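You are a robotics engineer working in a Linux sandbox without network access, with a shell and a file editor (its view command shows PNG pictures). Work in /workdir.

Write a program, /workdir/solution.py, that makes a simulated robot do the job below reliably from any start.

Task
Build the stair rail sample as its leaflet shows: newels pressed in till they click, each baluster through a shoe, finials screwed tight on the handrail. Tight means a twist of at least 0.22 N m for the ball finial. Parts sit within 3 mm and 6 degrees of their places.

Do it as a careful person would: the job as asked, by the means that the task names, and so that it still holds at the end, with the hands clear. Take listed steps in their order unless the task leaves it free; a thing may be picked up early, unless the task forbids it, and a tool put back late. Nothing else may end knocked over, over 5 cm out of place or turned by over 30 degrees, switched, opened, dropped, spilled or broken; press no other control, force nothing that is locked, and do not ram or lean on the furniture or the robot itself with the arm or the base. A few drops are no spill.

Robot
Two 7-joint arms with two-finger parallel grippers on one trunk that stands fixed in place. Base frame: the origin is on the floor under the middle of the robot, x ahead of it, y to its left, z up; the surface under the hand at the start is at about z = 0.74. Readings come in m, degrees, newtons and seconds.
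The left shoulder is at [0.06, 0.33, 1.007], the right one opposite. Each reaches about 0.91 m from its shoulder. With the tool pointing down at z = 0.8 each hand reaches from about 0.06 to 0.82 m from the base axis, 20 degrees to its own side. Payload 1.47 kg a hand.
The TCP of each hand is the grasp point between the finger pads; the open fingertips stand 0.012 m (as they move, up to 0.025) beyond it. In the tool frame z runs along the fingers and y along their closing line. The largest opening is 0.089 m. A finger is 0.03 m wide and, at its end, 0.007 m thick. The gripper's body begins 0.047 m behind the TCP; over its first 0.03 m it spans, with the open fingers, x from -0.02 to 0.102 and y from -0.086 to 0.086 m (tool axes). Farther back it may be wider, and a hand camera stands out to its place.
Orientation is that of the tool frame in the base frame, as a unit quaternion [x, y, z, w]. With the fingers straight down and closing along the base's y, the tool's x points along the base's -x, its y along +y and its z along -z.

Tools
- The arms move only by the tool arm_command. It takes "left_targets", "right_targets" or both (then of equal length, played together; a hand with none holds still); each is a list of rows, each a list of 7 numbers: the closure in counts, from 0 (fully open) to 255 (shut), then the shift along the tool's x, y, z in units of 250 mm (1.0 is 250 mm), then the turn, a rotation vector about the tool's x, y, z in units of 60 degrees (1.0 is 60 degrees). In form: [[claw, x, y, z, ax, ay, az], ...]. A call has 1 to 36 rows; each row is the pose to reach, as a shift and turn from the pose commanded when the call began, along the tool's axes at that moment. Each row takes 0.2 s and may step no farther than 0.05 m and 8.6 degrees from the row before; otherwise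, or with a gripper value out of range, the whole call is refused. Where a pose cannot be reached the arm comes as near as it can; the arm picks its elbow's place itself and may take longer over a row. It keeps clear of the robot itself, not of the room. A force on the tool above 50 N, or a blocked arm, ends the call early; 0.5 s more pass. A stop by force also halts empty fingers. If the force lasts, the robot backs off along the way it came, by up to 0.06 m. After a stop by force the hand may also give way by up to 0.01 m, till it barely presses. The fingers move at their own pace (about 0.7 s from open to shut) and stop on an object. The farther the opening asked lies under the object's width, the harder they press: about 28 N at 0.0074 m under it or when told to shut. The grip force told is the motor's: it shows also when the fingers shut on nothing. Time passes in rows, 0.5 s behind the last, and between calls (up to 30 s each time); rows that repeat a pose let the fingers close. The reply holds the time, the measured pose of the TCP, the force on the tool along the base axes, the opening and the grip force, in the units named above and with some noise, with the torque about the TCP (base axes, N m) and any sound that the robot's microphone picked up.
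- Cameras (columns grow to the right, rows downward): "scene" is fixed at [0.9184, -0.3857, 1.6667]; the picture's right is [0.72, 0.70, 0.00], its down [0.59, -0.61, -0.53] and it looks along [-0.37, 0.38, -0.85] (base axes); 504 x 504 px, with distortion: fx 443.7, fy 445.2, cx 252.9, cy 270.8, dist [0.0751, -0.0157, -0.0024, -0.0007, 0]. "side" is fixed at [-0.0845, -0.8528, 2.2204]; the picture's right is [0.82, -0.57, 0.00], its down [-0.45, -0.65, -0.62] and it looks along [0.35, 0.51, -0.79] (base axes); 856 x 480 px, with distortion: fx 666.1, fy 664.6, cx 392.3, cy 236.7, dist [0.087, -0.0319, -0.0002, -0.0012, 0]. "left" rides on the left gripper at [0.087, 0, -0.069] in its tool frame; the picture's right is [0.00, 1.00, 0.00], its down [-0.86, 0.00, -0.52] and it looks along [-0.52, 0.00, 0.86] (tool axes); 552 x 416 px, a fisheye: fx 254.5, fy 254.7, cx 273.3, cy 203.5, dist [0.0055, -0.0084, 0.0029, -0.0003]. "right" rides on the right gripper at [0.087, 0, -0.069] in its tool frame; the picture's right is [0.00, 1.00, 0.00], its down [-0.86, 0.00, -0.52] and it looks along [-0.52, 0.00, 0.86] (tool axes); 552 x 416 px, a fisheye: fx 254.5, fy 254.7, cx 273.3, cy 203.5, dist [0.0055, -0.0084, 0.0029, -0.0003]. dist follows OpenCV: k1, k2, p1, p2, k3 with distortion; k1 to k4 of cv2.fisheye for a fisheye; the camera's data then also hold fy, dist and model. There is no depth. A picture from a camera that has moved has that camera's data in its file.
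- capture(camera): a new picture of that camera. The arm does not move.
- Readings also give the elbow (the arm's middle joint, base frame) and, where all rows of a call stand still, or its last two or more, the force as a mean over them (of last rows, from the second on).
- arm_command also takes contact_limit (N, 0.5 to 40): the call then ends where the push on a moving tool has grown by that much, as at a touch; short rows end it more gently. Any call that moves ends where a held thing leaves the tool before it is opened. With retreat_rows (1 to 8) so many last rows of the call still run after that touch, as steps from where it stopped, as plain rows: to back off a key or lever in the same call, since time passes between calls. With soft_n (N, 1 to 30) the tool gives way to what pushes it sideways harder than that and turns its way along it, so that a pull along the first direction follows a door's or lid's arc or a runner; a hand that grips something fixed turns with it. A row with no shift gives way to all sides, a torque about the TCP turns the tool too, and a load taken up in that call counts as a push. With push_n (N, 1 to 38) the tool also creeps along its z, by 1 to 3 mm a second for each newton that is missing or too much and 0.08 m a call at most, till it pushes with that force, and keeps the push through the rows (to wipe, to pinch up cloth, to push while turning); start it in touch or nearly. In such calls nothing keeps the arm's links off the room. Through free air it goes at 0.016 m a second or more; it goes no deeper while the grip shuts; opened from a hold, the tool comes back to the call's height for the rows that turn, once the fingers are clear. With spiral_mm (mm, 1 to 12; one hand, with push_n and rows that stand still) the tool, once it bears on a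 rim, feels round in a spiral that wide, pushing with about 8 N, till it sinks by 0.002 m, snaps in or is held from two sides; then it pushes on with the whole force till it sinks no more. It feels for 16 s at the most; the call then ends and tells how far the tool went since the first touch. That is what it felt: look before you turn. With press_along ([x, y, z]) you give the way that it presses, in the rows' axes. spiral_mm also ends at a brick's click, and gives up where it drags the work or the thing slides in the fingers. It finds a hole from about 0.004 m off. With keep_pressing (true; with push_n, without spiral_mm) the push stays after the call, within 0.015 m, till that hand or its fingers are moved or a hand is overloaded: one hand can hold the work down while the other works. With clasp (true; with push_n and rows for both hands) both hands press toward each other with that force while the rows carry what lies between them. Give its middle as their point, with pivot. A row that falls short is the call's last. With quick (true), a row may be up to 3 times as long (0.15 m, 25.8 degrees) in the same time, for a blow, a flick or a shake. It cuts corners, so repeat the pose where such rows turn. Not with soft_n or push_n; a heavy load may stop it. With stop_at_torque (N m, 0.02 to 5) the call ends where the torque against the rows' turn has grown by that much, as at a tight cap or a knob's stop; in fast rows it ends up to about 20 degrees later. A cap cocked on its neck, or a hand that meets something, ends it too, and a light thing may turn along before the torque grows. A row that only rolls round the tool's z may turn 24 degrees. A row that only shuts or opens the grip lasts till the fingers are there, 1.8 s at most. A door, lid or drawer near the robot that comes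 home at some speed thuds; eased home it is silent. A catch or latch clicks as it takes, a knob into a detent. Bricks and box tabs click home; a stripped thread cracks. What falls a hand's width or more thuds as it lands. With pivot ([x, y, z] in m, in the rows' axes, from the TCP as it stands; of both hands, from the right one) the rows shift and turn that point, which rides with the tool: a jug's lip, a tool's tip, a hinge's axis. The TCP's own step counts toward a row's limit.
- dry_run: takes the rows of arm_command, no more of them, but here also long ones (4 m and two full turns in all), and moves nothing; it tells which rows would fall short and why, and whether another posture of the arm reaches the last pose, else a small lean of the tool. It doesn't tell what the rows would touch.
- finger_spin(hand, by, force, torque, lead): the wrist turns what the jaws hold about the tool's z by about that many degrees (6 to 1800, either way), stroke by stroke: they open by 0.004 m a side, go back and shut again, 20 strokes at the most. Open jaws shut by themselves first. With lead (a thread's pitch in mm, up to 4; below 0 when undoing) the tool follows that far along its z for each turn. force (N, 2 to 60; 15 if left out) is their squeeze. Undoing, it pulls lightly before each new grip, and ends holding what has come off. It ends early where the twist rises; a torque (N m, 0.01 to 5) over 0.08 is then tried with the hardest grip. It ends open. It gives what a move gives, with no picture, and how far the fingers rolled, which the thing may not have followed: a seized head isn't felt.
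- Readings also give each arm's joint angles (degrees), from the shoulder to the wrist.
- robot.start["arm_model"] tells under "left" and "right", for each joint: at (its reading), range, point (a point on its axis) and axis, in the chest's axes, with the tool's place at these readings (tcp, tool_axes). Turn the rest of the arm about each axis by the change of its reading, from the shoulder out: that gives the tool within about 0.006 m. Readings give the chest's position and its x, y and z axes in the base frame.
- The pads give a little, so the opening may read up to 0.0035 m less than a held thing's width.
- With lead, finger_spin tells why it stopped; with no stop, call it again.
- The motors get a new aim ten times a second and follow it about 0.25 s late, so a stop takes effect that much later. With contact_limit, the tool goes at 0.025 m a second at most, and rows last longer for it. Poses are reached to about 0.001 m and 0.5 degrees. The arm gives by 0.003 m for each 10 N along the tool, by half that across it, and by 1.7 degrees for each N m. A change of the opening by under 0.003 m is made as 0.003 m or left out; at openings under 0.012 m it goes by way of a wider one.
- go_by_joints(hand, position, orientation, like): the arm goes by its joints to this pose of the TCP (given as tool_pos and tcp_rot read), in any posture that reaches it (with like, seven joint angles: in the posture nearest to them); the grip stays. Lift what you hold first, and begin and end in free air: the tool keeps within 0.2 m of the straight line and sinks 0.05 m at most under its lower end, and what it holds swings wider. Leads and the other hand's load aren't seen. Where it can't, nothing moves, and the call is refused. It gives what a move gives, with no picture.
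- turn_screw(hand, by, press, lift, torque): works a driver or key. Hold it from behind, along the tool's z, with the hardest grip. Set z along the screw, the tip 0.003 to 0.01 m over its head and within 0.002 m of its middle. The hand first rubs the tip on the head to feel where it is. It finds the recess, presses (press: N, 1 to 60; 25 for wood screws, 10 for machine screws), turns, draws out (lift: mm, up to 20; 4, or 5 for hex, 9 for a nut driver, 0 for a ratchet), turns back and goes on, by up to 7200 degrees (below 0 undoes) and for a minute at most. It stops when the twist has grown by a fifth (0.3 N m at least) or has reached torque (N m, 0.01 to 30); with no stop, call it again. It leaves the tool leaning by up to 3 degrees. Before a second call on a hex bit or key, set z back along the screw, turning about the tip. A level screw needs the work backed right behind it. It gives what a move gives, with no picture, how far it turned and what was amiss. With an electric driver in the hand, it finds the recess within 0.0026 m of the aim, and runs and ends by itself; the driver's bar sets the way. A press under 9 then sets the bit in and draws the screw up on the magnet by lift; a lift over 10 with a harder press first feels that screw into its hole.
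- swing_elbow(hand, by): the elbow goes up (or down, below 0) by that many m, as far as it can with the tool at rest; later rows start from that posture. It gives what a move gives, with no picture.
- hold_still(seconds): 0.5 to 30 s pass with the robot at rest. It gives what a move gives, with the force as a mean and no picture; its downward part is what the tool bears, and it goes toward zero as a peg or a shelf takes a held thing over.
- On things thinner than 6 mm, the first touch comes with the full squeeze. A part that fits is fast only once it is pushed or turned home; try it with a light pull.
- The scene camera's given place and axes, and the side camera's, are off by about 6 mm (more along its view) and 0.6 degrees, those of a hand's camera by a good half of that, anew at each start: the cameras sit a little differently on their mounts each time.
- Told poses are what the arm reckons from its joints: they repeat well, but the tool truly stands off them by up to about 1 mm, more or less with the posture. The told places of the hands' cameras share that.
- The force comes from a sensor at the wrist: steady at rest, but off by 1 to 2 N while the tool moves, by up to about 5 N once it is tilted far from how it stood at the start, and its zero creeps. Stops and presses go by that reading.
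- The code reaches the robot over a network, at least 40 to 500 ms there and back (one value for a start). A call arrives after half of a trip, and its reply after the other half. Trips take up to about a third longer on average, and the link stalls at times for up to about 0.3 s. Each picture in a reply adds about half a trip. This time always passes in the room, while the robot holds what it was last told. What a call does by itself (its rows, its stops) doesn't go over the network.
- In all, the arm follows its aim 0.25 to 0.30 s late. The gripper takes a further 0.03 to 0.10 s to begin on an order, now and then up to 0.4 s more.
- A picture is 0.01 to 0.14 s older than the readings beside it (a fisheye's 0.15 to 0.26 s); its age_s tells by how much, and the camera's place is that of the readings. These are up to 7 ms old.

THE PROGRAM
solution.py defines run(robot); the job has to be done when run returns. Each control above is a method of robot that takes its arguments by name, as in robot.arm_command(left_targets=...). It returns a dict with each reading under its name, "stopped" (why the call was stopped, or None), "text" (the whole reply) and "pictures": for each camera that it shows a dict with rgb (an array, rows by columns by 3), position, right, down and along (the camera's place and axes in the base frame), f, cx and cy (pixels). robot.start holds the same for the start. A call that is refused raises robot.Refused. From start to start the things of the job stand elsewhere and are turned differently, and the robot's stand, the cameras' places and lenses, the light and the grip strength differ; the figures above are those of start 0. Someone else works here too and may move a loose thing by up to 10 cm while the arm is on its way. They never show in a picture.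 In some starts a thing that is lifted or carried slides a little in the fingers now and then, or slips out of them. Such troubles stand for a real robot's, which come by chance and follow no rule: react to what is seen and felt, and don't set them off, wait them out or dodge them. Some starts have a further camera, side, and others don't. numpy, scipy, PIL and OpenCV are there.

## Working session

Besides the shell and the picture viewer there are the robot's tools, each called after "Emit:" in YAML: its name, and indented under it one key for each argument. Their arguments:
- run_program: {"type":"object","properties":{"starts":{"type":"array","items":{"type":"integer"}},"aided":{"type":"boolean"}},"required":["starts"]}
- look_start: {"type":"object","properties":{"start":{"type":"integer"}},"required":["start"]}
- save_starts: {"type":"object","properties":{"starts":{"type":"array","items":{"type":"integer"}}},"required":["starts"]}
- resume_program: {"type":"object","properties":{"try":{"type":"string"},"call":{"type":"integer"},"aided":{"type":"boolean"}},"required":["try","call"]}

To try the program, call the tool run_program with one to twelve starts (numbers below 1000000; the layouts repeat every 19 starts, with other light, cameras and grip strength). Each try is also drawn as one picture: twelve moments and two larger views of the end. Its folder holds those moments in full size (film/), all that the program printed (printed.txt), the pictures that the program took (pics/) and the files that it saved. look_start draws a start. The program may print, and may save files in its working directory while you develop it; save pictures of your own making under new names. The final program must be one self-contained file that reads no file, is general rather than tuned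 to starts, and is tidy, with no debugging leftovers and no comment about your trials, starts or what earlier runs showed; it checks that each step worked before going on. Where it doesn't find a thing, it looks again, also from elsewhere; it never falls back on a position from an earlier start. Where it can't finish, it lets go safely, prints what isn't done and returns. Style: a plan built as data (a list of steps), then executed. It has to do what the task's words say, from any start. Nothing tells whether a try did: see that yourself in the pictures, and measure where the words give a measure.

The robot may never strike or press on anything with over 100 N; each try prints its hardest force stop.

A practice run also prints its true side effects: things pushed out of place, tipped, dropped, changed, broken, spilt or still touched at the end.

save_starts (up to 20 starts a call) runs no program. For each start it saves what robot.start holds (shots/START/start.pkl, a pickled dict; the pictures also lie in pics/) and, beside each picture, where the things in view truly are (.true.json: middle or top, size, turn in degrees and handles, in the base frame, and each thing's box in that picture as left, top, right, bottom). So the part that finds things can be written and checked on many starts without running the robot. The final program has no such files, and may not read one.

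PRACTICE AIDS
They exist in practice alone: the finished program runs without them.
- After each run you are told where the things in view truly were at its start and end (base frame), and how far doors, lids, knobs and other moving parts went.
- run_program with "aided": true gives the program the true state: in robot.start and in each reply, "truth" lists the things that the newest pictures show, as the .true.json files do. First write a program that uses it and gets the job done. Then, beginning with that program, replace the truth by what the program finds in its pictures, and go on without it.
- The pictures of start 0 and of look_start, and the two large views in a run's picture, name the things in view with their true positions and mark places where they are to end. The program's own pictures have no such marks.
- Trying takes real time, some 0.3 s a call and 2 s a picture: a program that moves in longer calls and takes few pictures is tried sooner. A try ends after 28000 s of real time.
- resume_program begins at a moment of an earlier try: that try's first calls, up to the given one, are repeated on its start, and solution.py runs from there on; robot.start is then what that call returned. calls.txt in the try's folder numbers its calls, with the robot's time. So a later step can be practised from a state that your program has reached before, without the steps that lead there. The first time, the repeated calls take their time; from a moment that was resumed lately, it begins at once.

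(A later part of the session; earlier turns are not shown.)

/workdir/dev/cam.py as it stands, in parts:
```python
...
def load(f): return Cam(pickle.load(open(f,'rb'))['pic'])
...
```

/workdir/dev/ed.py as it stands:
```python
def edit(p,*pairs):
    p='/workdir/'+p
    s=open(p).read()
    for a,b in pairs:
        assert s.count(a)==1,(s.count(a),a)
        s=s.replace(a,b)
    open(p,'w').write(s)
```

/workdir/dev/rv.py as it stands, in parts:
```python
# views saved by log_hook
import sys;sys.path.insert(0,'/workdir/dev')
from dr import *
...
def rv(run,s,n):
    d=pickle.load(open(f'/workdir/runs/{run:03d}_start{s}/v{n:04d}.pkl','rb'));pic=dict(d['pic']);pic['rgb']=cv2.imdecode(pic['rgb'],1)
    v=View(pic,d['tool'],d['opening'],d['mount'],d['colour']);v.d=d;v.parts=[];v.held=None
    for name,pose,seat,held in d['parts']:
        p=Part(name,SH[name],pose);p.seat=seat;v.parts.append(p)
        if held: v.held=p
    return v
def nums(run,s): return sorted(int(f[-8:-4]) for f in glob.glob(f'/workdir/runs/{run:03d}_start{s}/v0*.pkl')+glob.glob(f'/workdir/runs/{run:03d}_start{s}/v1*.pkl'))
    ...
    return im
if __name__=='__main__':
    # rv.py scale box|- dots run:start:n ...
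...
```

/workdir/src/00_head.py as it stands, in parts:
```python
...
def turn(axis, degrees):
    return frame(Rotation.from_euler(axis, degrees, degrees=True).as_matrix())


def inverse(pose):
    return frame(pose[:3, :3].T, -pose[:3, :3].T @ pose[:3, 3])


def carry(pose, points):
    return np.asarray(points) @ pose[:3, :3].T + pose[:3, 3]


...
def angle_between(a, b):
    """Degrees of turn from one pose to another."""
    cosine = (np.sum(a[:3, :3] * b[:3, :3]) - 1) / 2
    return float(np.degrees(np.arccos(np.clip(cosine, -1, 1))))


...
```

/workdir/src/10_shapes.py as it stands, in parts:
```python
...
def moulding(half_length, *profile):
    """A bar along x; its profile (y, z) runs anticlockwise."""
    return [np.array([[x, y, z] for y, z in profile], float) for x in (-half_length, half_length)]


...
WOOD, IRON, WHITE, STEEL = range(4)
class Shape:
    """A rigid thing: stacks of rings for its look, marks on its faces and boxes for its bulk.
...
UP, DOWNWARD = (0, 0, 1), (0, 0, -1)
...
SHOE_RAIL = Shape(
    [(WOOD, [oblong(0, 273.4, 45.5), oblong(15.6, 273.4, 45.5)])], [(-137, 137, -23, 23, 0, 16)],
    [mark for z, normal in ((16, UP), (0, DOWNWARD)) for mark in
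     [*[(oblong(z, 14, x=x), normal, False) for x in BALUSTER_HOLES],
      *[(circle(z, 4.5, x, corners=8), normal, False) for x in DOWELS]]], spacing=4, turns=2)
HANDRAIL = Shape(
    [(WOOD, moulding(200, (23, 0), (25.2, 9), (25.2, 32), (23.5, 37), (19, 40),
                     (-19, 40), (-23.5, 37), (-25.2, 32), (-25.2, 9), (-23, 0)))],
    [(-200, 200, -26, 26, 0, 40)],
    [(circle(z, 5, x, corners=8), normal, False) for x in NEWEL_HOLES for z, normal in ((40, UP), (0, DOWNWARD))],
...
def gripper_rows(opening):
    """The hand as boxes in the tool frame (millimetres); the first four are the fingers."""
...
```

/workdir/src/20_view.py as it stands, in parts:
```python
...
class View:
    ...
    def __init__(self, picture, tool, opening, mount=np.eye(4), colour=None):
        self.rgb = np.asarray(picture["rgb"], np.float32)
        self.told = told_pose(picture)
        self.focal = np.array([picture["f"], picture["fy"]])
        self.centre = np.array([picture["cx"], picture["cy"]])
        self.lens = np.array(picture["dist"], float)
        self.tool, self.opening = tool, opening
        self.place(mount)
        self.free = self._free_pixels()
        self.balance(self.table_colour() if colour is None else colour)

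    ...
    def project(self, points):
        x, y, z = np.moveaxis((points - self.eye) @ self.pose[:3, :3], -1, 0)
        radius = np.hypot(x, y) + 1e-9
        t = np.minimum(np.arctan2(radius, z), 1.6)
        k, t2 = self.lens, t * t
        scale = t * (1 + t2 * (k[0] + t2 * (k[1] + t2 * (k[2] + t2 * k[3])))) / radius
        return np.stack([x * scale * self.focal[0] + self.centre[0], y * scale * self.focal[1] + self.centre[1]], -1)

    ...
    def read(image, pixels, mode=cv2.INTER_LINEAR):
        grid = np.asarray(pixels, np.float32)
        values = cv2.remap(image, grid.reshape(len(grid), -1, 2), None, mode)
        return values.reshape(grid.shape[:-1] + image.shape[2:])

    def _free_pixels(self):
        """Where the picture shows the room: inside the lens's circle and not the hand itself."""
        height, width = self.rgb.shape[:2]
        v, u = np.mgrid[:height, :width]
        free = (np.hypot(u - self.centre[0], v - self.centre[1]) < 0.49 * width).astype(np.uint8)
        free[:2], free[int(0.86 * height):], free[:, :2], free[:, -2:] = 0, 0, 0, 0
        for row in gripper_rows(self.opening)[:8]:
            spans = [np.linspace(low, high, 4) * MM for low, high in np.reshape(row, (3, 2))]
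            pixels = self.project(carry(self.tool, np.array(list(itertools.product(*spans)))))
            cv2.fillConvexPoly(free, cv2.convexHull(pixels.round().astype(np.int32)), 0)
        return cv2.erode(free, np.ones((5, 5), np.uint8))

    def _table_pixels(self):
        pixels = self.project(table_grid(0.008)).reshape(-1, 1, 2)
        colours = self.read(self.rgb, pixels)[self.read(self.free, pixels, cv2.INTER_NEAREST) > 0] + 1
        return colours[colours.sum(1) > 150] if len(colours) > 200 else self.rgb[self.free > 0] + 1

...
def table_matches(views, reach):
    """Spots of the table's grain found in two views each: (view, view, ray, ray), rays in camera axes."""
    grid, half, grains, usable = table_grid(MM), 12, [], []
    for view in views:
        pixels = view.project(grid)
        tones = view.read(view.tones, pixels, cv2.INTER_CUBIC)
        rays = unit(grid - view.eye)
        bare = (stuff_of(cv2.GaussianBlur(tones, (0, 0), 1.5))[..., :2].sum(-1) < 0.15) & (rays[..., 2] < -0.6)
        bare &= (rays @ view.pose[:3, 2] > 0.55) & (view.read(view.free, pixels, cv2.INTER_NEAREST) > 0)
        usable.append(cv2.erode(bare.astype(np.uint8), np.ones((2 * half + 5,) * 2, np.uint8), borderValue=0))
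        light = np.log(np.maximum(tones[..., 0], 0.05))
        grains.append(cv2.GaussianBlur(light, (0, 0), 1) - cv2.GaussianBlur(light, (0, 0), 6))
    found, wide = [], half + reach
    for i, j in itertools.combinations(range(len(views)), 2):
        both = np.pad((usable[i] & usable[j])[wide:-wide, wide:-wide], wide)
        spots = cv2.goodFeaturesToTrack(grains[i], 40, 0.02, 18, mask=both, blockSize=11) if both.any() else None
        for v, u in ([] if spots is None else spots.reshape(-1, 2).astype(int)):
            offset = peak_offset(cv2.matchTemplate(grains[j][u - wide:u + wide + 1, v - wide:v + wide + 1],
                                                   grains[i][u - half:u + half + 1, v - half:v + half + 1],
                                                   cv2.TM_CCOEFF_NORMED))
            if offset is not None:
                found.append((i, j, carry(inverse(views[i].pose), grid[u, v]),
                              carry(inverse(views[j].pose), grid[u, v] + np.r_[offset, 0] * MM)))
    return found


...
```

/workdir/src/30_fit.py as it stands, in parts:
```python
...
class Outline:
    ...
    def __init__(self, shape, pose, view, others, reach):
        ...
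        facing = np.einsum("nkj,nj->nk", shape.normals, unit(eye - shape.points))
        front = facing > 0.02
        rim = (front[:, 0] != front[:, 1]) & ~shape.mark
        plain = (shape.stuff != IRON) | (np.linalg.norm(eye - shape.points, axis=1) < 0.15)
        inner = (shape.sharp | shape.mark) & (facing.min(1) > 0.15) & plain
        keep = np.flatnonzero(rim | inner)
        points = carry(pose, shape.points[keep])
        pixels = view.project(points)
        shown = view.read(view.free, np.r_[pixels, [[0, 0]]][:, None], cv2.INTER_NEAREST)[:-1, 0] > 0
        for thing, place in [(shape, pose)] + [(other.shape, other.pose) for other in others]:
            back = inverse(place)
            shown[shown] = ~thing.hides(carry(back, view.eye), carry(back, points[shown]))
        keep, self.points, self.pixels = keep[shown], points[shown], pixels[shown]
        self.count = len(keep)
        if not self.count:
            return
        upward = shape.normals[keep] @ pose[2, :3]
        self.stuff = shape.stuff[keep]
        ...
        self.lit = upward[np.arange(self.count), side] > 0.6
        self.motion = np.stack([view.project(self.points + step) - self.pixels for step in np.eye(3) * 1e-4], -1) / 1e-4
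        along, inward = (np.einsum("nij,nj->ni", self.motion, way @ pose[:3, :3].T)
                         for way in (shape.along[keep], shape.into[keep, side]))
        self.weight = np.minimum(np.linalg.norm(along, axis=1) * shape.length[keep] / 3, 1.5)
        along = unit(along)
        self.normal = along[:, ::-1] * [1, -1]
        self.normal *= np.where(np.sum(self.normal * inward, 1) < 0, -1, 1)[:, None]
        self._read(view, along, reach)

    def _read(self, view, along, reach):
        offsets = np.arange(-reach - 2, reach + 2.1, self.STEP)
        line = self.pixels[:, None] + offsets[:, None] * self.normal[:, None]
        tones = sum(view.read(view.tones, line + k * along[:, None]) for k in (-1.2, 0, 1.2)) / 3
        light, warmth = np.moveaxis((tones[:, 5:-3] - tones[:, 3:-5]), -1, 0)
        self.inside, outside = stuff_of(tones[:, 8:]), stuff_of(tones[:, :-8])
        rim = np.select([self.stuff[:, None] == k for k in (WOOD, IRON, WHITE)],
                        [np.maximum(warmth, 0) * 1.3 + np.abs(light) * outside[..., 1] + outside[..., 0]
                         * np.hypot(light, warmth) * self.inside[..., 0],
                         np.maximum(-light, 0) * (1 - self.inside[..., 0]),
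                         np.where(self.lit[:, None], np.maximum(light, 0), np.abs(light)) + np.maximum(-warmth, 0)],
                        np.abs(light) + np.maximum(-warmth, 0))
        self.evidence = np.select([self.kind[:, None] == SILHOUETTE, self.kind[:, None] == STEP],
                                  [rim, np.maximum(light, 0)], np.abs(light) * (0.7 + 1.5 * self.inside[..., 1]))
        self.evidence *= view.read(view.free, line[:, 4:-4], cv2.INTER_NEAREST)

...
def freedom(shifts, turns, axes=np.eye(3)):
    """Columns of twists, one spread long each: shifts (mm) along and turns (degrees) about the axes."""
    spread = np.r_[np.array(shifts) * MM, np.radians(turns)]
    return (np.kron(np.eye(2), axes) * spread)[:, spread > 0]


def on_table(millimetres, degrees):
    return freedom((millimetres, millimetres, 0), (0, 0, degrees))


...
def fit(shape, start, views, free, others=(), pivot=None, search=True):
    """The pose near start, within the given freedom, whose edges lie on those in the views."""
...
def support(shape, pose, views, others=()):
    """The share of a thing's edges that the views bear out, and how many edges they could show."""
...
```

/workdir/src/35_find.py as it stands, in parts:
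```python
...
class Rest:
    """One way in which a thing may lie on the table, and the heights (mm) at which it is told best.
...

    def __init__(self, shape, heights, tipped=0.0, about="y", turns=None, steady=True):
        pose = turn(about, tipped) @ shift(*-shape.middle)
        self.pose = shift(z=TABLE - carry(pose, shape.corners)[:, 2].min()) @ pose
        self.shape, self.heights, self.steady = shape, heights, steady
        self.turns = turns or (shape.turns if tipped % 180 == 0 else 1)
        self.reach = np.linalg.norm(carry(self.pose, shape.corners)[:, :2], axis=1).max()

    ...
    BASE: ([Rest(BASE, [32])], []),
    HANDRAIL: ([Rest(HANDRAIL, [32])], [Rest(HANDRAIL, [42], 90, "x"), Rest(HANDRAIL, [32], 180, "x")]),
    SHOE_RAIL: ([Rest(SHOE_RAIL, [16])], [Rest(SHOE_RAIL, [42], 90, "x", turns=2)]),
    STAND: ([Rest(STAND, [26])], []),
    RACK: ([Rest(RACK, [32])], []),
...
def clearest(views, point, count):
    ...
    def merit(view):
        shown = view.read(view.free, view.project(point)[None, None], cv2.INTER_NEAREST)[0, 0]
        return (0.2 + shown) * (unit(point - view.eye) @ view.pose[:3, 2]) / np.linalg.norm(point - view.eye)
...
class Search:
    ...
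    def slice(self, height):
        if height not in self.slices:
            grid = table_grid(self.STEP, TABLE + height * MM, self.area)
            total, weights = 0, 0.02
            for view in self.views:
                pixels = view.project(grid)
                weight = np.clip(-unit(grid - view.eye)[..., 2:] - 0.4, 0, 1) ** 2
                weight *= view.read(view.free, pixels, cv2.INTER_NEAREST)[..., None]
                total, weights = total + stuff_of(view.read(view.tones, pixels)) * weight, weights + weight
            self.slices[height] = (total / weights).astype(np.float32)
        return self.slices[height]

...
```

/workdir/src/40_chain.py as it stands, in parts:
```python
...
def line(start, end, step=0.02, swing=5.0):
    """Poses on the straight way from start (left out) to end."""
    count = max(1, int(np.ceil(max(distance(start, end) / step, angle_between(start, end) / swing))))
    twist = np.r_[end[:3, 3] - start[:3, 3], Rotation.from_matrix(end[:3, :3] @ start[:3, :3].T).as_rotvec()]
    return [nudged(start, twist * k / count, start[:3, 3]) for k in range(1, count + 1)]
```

View /workdir/v/a.png

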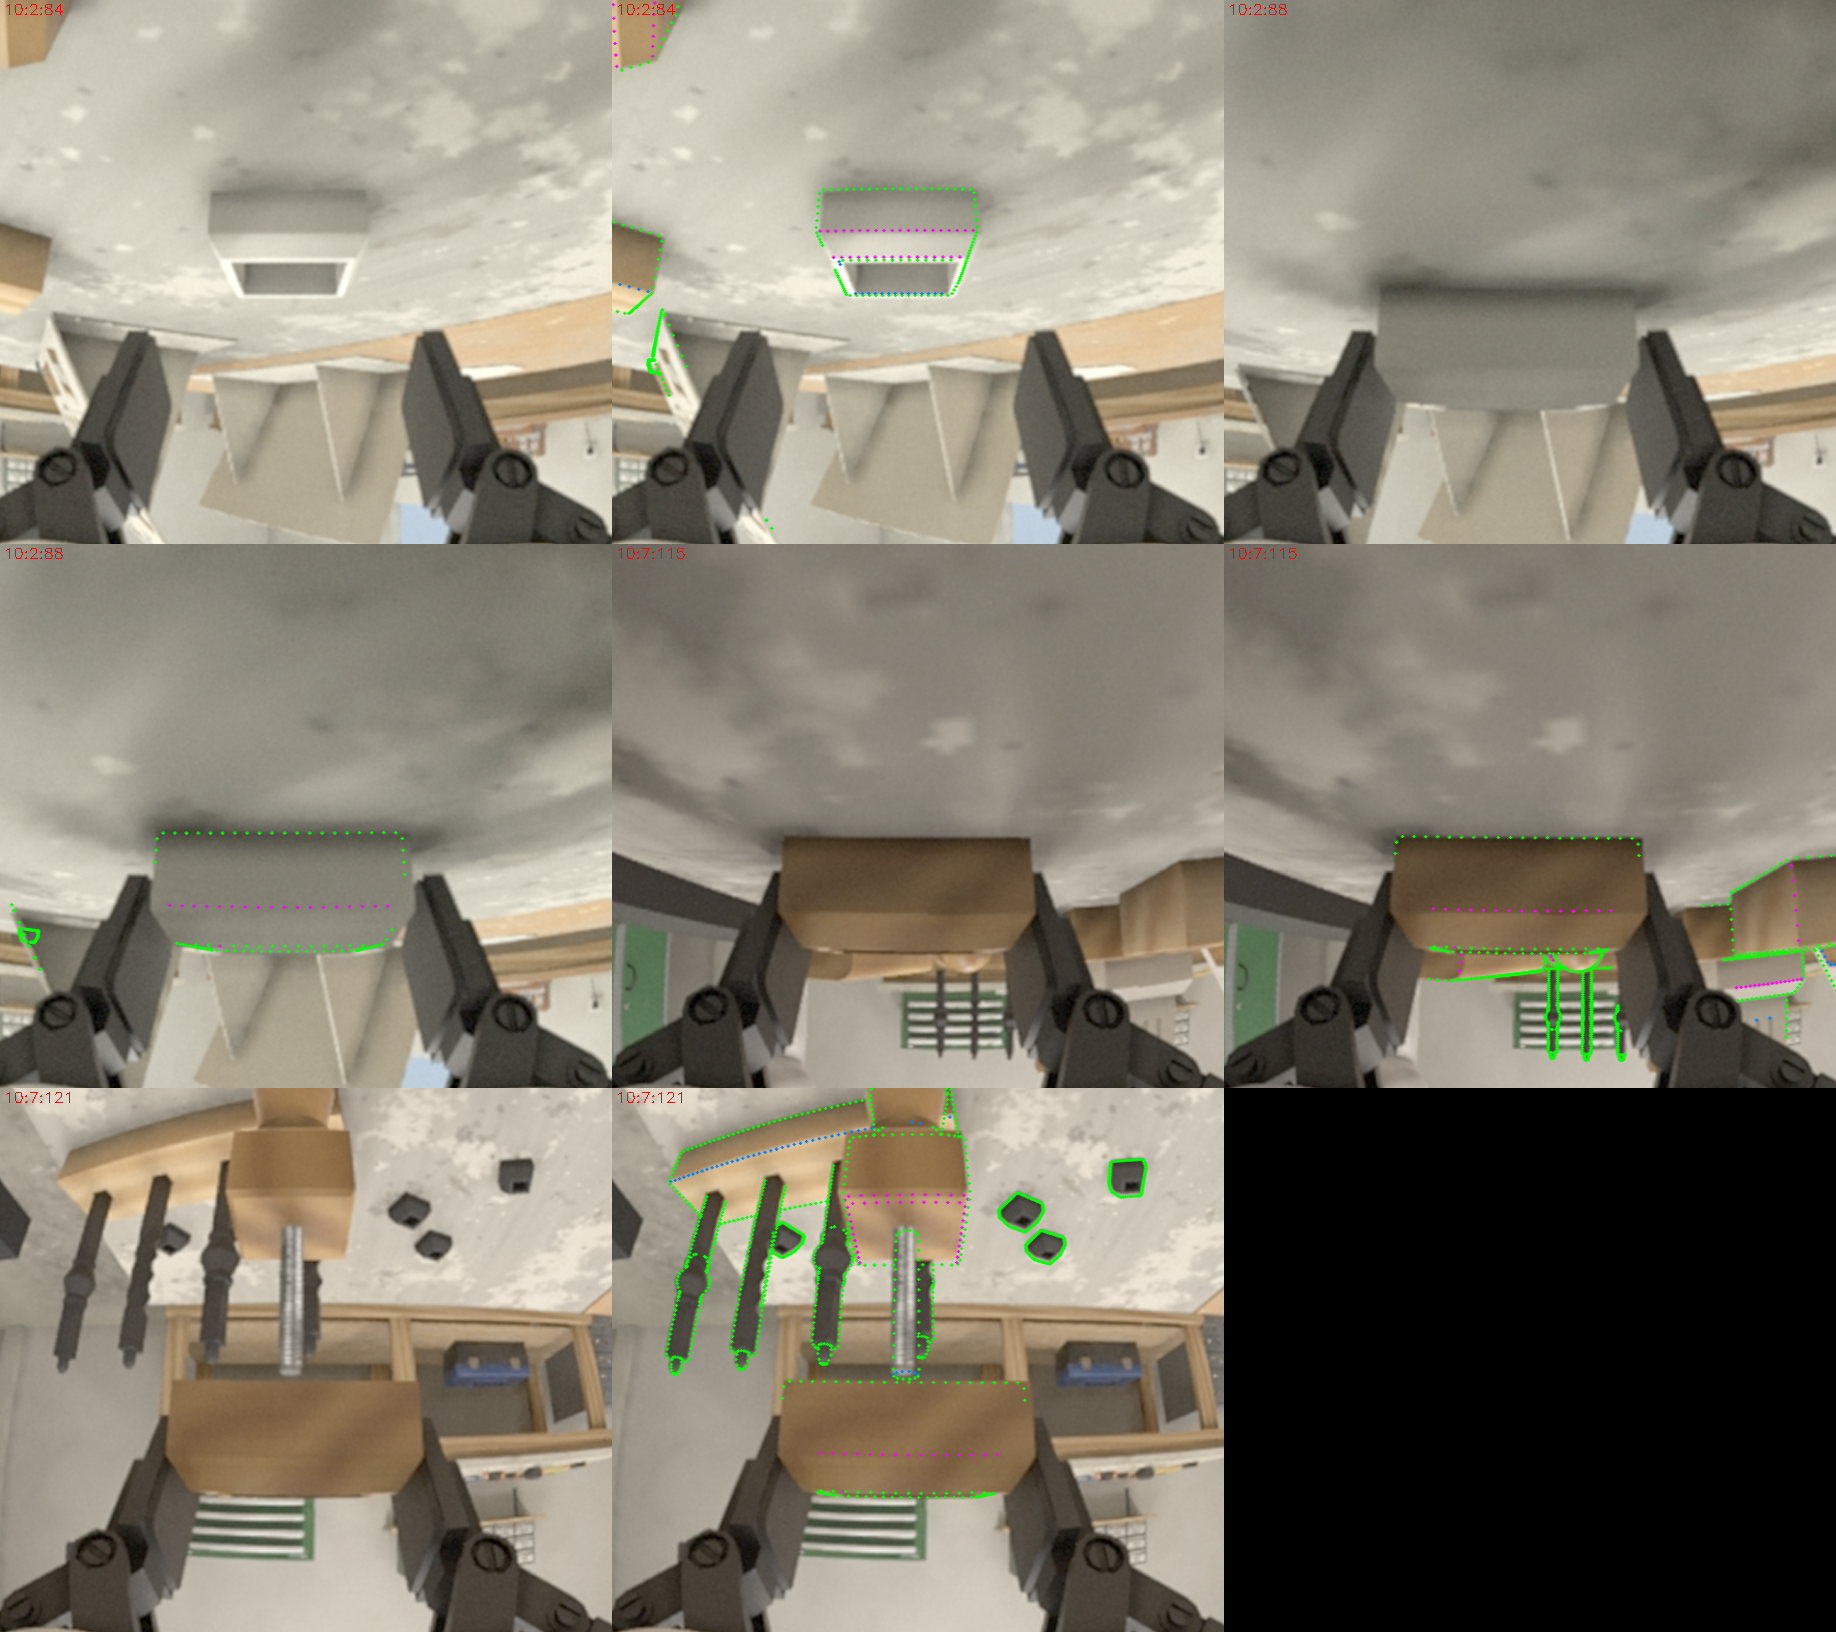

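```bash
cd /workdir; export OMP_NUM_THREADS=1; grep -n "\.free\|_free_pixels" src/*.py dev/rv.py dev/dr.py | cut -c1-170
python3 - <<'EOF'
import sys;sys.path.insert(0,'/workdir/dev')
from ed import edit
edit('src/10_shapes.py',
('''    [(WOOD, moulding(200, (23, 0), (25.2, 9), (25.2, 32), (23.5, 37), (19, 40),
                     (-19, 40), (-23.5, 37), (-25.2, 32), (-25.2, 9), (-23, 0)))],
''','''    [(WOOD, moulding(200, *HALF_RAIL, *[(-y, z) for y, z in HALF_RAIL[::-1]]))],
'''),
('''HANDRAIL = Shape(
''','''HALF_RAIL = [(23, 0), (25.8, 19), *[(17.3 + 8.5 * np.cos(t), 31.5 + 8.5 * np.sin(t)) for t in np.radians(range(0, 91, 18))]]
HANDRAIL = Shape(
'''))
edit('src/20_view.py',
("        self.free = self._free_pixels()\n","        self.sight = self._sight()\n"),
('''    def _free_pixels(self):
        """Where the picture shows the room: inside the lens's circle and not the hand itself."""
''','''    def shows(self, pixels, past_fingers=False):
        """Whether the room is seen at the pixels; what lies between the fingers is not hidden by them."""
        return self.read(self.sight, pixels, cv2.INTER_NEAREST) + past_fingers > 1

    def _sight(self):
        """What each pixel shows: 0 the lens's rim or the palm, 1 a finger, 2 the room."""
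'''),
("        for row in gripper_rows(self.opening)[:8]:","        framed = free.copy()\n        for row in gripper_rows(self.opening)[:8]:"),
("return cv2.erode(free, np.ones((5, 5), np.uint8))","return cv2.erode(free + framed, np.ones((5, 5), np.uint8))"),
("[self.read(self.free, pixels, cv2.INTER_NEAREST) > 0] + 1","[self.shows(pixels)] + 1"),
("self.rgb[self.free > 0] + 1","self.rgb[self.sight > 1] + 1"),
("(view.read(view.free, pixels, cv2.INTER_NEAREST) > 0)","view.shows(pixels)"))
edit('src/30_fit.py',
('''        shown = view.read(view.free, np.r_[pixels, [[0, 0]]][:, None], cv2.INTER_NEAREST)[:-1, 0] > 0
''','''        gripped = (np.abs(carry(inverse(view.tool), points)[:, 1]) < view.opening / 2 + 0.002) & (shape.stuff[keep] != IRON)
        shown = view.shows(pixels[:, None], gripped[:, None])[:, 0] if len(keep) else gripped
'''),
("        self._read(view, along, reach)\n","        self._read(view, along, reach, gripped[shown])\n"),
("def _read(self, view, along, reach):","def _read(self, view, along, reach, gripped):"),
("self.evidence *= view.read(view.free, line[:, 4:-4], cv2.INTER_NEAREST)","self.evidence *= view.shows(line[:, 4:-4], gripped[:, None])"),
('''def on_table(millimetres, degrees):
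    return freedom((millimetres, millimetres, 0), (0, 0, degrees))''','''def on_table(millimetres, degrees, height=0):
    return freedom((millimetres, millimetres, height), (0, 0, degrees))'''))
edit('src/35_find.py',
("view.read(view.free, view.project(point)[None, None], cv2.INTER_NEAREST)[0, 0]","view.shows(view.project(point)[None, None])[0, 0]"),
("weight *= view.read(view.free, pixels, cv2.INTER_NEAREST)[..., None]","weight *= view.shows(pixels)[..., None]"),
('''    HANDRAIL: ([Rest(HANDRAIL, [32])], [Rest(HANDRAIL, [42], 90, "x"), Rest(HANDRAIL, [32], 180, "x")]),
    SHOE_RAIL: ([Rest(SHOE_RAIL, [16])], [Rest(SHOE_RAIL, [42], 90, "x", turns=2)]),
''','''    HANDRAIL: ([Rest(HANDRAIL, [32])], []),
    SHOE_RAIL: ([Rest(SHOE_RAIL, [16])], []),
'''),
('tipped=0.0, about="y", turns=None, steady=True','tipped=0.0, steady=True'),("turn(about, tipped)",'turn("y", tipped)'),
("self.turns = turns or (shape.turns if tipped % 180 == 0 else 1)","self.turns = shape.turns if tipped % 180 == 0 else 1"))
EOF
cat > dev/t_grip.py <<'EOF'
# replays the fits of each pick offline: t_grip.py run starts...
import sys;sys.path.insert(0,'/workdir/dev')
from rv import *
np.set_printoptions(precision=1,sign=' ')
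def err(v,p,pose):
    T=[t for t in v.d['truth'] if p.name.split()[-1]==t['name'].split()[-1]]
    m=carry(pose,p.shape.middle);e=min([m-t['centre'] for t in T],key=np.linalg.norm) if T else m*np.nan
    y=v.tool[:3,1];return np.array([e@np.cross(y,UP),e@y,e[2]])*1000
def picks(run,s,back):
    N=nums(run,s);V={}
    get=lambda n:V.setdefault(n,None) or rv(run,s,n)
    for i,n in enumerate(N):
        d=pickle.load(open(f'/workdir/runs/{run:03d}_start{s}/v{n:04d}.pkl','rb'));h=[p[3] for p in d['parts']]
        if any(h) and not last: yield h.index(True),[rv(run,s,m) for m in (N[i-back],N[i-1],n)]
        last=any(h)
if __name__=='__main__':
  run=int(sys.argv[1]);only=os.environ.get('ONLY','')
  for s in map(int,sys.argv[2:]):
    for k,(a,b,c) in picks(run,s,3 if run==10 else 2):
        p=a.parts[k];oth=[q for q in a.parts if q is not p]
        if only not in p.name: continue
        out=[s,p.name.ljust(11)]
        for hz in (0,0.6):
            p1=fit(p.shape,p.pose,[a],on_table(2.5,2.5,hz),oth);out+=[err(a,p,p1)]
        y=b.tool[:3,1];ax=np.c_[np.cross(y,UP),y,UP]
        p2=fit(p.shape,p1,[b],freedom((0.7,1.5,0.5),(0,0,2),ax),oth,search=False);out+=['|',err(b,p,p2),round(support(p.shape,p2,[b],oth)[0],2)]
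        p0=c.tool@inverse(b.tool)@p2;oth=[q for q in c.parts if q is not c.held];ax=c.tool[:3,:3];pv=carry(c.tool,(0,0,0.01));out+=['|',err(c,p,p0)]
        for fr,se in ((freedom((0.7,0.3,0.7),(0.3,0.5,0.3),ax),False),(freedom((4,0.3,4),(0.3,5,0.3),ax),True)):
            p3=fit(p.shape,p0,[c],fr,oth,pv,se);out+=[err(c,p,p3),round(angle_between(p3,p0),1),round(support(p.shape,p3,[c],oth)[0],2)]
        print(*out)
EOF
python3 dev/t_grip.py 10 1 2 4 5 7 9 11 14
```

```text
src/20_view.py:19:        self.free = self._free_pixels()
src/20_view.py:40:    def _free_pixels(self):
src/20_view.py:54:        colours = self.read(self.rgb, pixels)[self.read(self.free, pixels, cv2.INTER_NEAREST) > 0] + 1
src/20_view.py:55:        return colours[colours.sum(1) > 150] if len(colours) > 200 else self.rgb[self.free > 0] + 1
src/20_view.py:99:        bare &= (rays @ view.pose[:3, 2] > 0.55) & (view.read(view.free, pixels, cv2.INTER_NEAREST) > 0)
src/30_fit.py:29:        shown = view.read(view.free, np.r_[pixels, [[0, 0]]][:, None], cv2.INTER_NEAREST)[:-1, 0] > 0
src/30_fit.py:66:        self.evidence *= view.read(view.free, line[:, 4:-4], cv2.INTER_NEAREST)
src/35_find.py:57:        shown = view.read(view.free, view.project(point)[None, None], cv2.INTER_NEAREST)[0, 0]
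src/35_find.py:76:                weight *= view.read(view.free, pixels, cv2.INTER_NEAREST)[..., None]
dev/dr.py:28:        px=v.project(g);d=unit(g-v.eye);w=v.read(v.free,px,cv2.INTER_NEAREST)*np.clip(-d[...,2]-0.5,0,1)**2
1 white newel [ 1.  -0.5  0. ] [ 1.  -0.5  0.1] | [ 1.  -0.6  0.1] 0.65 | [-5.8  0.7  0.3] [-2.2  0.8 -0.1] 3.3 0.48 [-2.1  0.8 -0.3] 3.9 0.49
2 white newel [ 1.6  0.   0.5] [ 0.1 -0.   1.6] | [-0.4  1.1  1.7] 0.54 | [ 0.4  0.8  1.5] [ 0.5  0.7  1.5] 0.3 0.61 [ 0.4  0.7  1.5] 0.4 0.61
2 oak newel   [ 1.5  0.2  0.5] [ 1.   0.2  0.9] | [ 0.6  0.5  0.8] 0.33 | [ 0.7  0.6  1.3] [ 0.5  0.7  1.4] 0.5 0.34 [ 0.4  0.7  1.5] 0.6 0.34
4 white newel [ 0.9 -0.3  0.5] [ 0.5 -0.3  0.8] | [ 0.2  0.5  1. ] 0.49 | [ 0.2  0.4  0.2] [-0.   0.4  0.3] 0.3 0.64 [-0.1  0.4  0.3] 0.3 0.64
4 oak newel   [ 0.1 -0.6  0. ] [-1.5 -0.6  0.5] | [ 0.3 -0.   0.5] 0.45 | [ 1.  -0.1 -0.6] [ 0.2 -0.1 -1. ] 0.6 0.59 [-0.1 -0.1 -0.9] 0.8 0.6
4 white skirt [ 1.8  0.7  0. ] [ 2.1  0.7 -0.5] | [ 1.8  1.5 -0.8] 0.47 | [ 1.6  1.8 -0.5] [ 1.7  1.8 -0.4] 0.3 0.47 [ 1.7  1.8 -0.4] 0.4 0.47
4 white skirt [ 1.  -0.7  0. ] [ 1.2 -0.7 -0.1] | [ 1.1 -0.4  0.4] 0.38 | [ 0.9 -0.3  0.4] [ 0.3 -0.3  0.2] 0.5 0.71 [ 0.5 -0.3 -0.6] 2.0 0.74
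4 oak skirt   [ 1.5 -0.   0. ] [ 1.  -0.   0.2] | [ 0.3 -0.   0.5] 0.62 | [-0.6  0.6  0.7] [-1.2  0.7  0.7] 0.3 0.69 [-1.2  0.7  0.7] 0.4 0.69
4 handrail    [ 1.1  0.2  0. ] [ 0.8  0.1  0.2] | [ 0.8  0.7  0.4] 0.79 | [ 0.1  1.2  0.5] [ 0.1  1.2  0.6] 0.0 0.72 [ 0.1  1.2  0.6] 0.0 0.72
4 finial      [ 0.5 -0.3  0.5] [-0.3 -0.3  1. ] | [-0.9  0.1  1.1] 0.3 | [-0.3  0.7  1.1] [ 0.2  0.5  1.1] 0.4 0.52 [ 0.1  0.5  1.2] 1.5 0.53
4 finial      [ 0.2  0.3 -0.1] [-0.1  0.3  0.3] | [-0.8  1.   0.6] 0.39 | [-0.   0.5  0.7] [-0.2  0.4  0.7] 0.2 0.39 [-0.3  0.4  0.8] 0.2 0.39
4 finial      [ 202.9   31.7 -238.5] [ 202.9   31.7 -239. ] | [ 202.9   33.  -239.3] 0.5 | [ 113.  -148.4 -204.6] [ 112.7 -148.5 -204.2] 0.1 0.35 [ 112.6 -148.5 -204.2] 0.3 0.35
4 finial      [ 150.9  113.2 -230.1] [ 150.9  113.2 -230. ] | [ 150.   115.  -230.2] 0.34 | [   1.6  342.7   46.5] [   1.3  342.5   46.7] 0.3 0.44 [   0.9  342.5   47.2] 1.1 0.46
5 white newel [ 0.5 -0.9  0. ] [ 0.4 -0.9  0.2] | [ 0.2 -0.8  0.1] 0.62 | [ 0.  -0.5  0.3] [ 0.1 -0.5  0.4] 0.1 0.55 [ 0.1 -0.5  0.4] 0.1 0.55
7 white newel [-0.5  1.   0.5] [-0.9  1.   0.8] | [-0.4  0.6  0.8] 0.54 | [-0.1  0.7  0. ] [-0.2  0.7  0. ] 0.3 0.62 [-0.2  0.7  0. ] 0.4 0.62
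7 oak newel   [ 0.7  0.8  0. ] [ 0.3  0.8 -0.8] | [ 0.7 -0.  -0.5] 0.54 | [ 0.2  0.6 -0.1] [ 0.7  0.5 -0.1] 0.1 0.39 [ 0.8  0.5 -0.2] 0.1 0.39
7 white skirt [ 0.1  0.7  0. ] [-0.4  0.6  0.2] | [-1.5  0.7  0.6] 0.67 | [-0.8  0.4  0.9] [-0.8  0.5  0.7] 0.3 0.67 [-0.8  0.5  0.7] 0.3 0.67
7 oak skirt   [ 0.8  0.4  0. ] [ 1.1  0.4 -0.1] | [-0.1  0.8  0.7] 0.62 | [ 0.2 -0.1 -0. ] [-0.4 -0.1 -0.2] 0.2 0.64 [-0.5 -0.1 -0.2] 0.2 0.64
9 white newel [ 0.5  0.4  0. ] [ 0.7  0.5 -0.9] | [ 1.3  0.5 -0.7] 0.55 | [ 0.9 -1.8  0.5] [ 0.4 -1.9  0.5] 0.7 0.55 [ 0.1 -1.9  0.6] 1.0 0.56
9 oak newel   [ 0.4 -0.6  0. ] [ 0.8 -0.6 -0.5] | [ 0.5  0.  -0.4] 0.37 | [ 0.7 -0.1  0.1] [ 0.6 -0.3 -0.1] 0.3 0.49 [ 0.7 -0.3 -0.1] 0.4 0.49
9 white skirt [-1.4 -1.4  0. ] [-1.3 -1.4 -0. ] | [-0.1 -1.   0.2] 0.56 | [ 0.7 -0.7  1.2] [ 0.9 -0.6  1. ] 0.4 0.61 [ 0.9 -0.6  0.9] 0.6 0.61
9 oak skirt   [-0.3 -1.6  0. ] [ 1.4 -1.5 -0.7] | [ 1.7 -1.8 -0.3] 0.59 | [ 0.6  0.4  0. ] [ 0.4  0.3 -0.2] 0.7 0.54 [ 0.3  0.3 -0.3] 0.8 0.54
11 white newel [ 1.2  0.9  0. ] [ 1.2  0.9  0. ] | [ 1.4  0.5  0.1] 0.5 | [-1.5  0.3  0.2] [-1.4  0.4 -0. ] 0.2 0.53 [-1.4  0.4 -0. ] 0.2 0.53
14 white newel [ 1.3  0.7  0. ] [ 1.1  0.7  0.2] | [ 1.6  0.6  0.2] 0.34 | [ 1.3 -1.  -1. ] [ 1.4 -1.  -1.3] 0.4 0.56 [ 1.4 -1.  -1.3] 0.4 0.57
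```

```bash
cd /workdir; ls; wc -l src/*.py; cat build.py; ls dev runs | head -100
```

```text
bak
build.py
dev
mont.py
pics
runs
shots
solution.py
src
start0
sv
tr.py
up.py
v
  112 src/00_head.py
  223 src/10_shapes.py
  160 src/20_view.py
  172 src/30_fit.py
  179 src/35_find.py
   95 src/40_chain.py
   85 src/45_arm.py
  179 src/50_plan.py
  118 src/60_hand.py
  358 src/70_work.py
 1681 total
import glob,sys
# build.py [devfile] : concatenates src/*.py (+ a dev hook file) into solution.py
src=''.join(open(f).read() for f in sorted(glob.glob('/workdir/src/*.py'))).rstrip()+'\n'
def text(): return src
if __name__=='__main__':
    extra=''.join('\n\n'+open(f).read() for f in sys.argv[1:])
    open('/workdir/solution.py','w').write(src+extra)
    print(len(src.splitlines()),'lines')
dev:
S.py
b1.py
base0.py
cache_hook.py
calib_test.py
cam.py
dr.py
ed.py
inhand.py
k0.py
kin0.py
late_hook.py
lg.sh
log_hook.py
maps.py
meas.py
mkhook.py
rv.py
t_bias.py
t_cal.py
t_close.py
t_dims.py
t_find.py
t_grip.py
t_plan.py
t_route.py
x_ctrl.py

runs:
002_start0
003_start0
004_start0
004_start14
004_start2
004_start5
005_start0
005_start14
005_start2
005_start5
006_start0
006_start1
006_start2
006_start3
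006_start4
006_start5
006_start6
006_start7
006_start8
006_start9
007_start10
007_start11
007_start12
007_start13
007_start14
007_start15
007_start16
007_start17
007_start18
008_start1
008_start10
008_start3
008_start5
008_start6
008_start7
009_start1
009_start3
010_start1
010_start11
010_start14
010_start2
010_start4
010_start5
010_start7
010_start9
```

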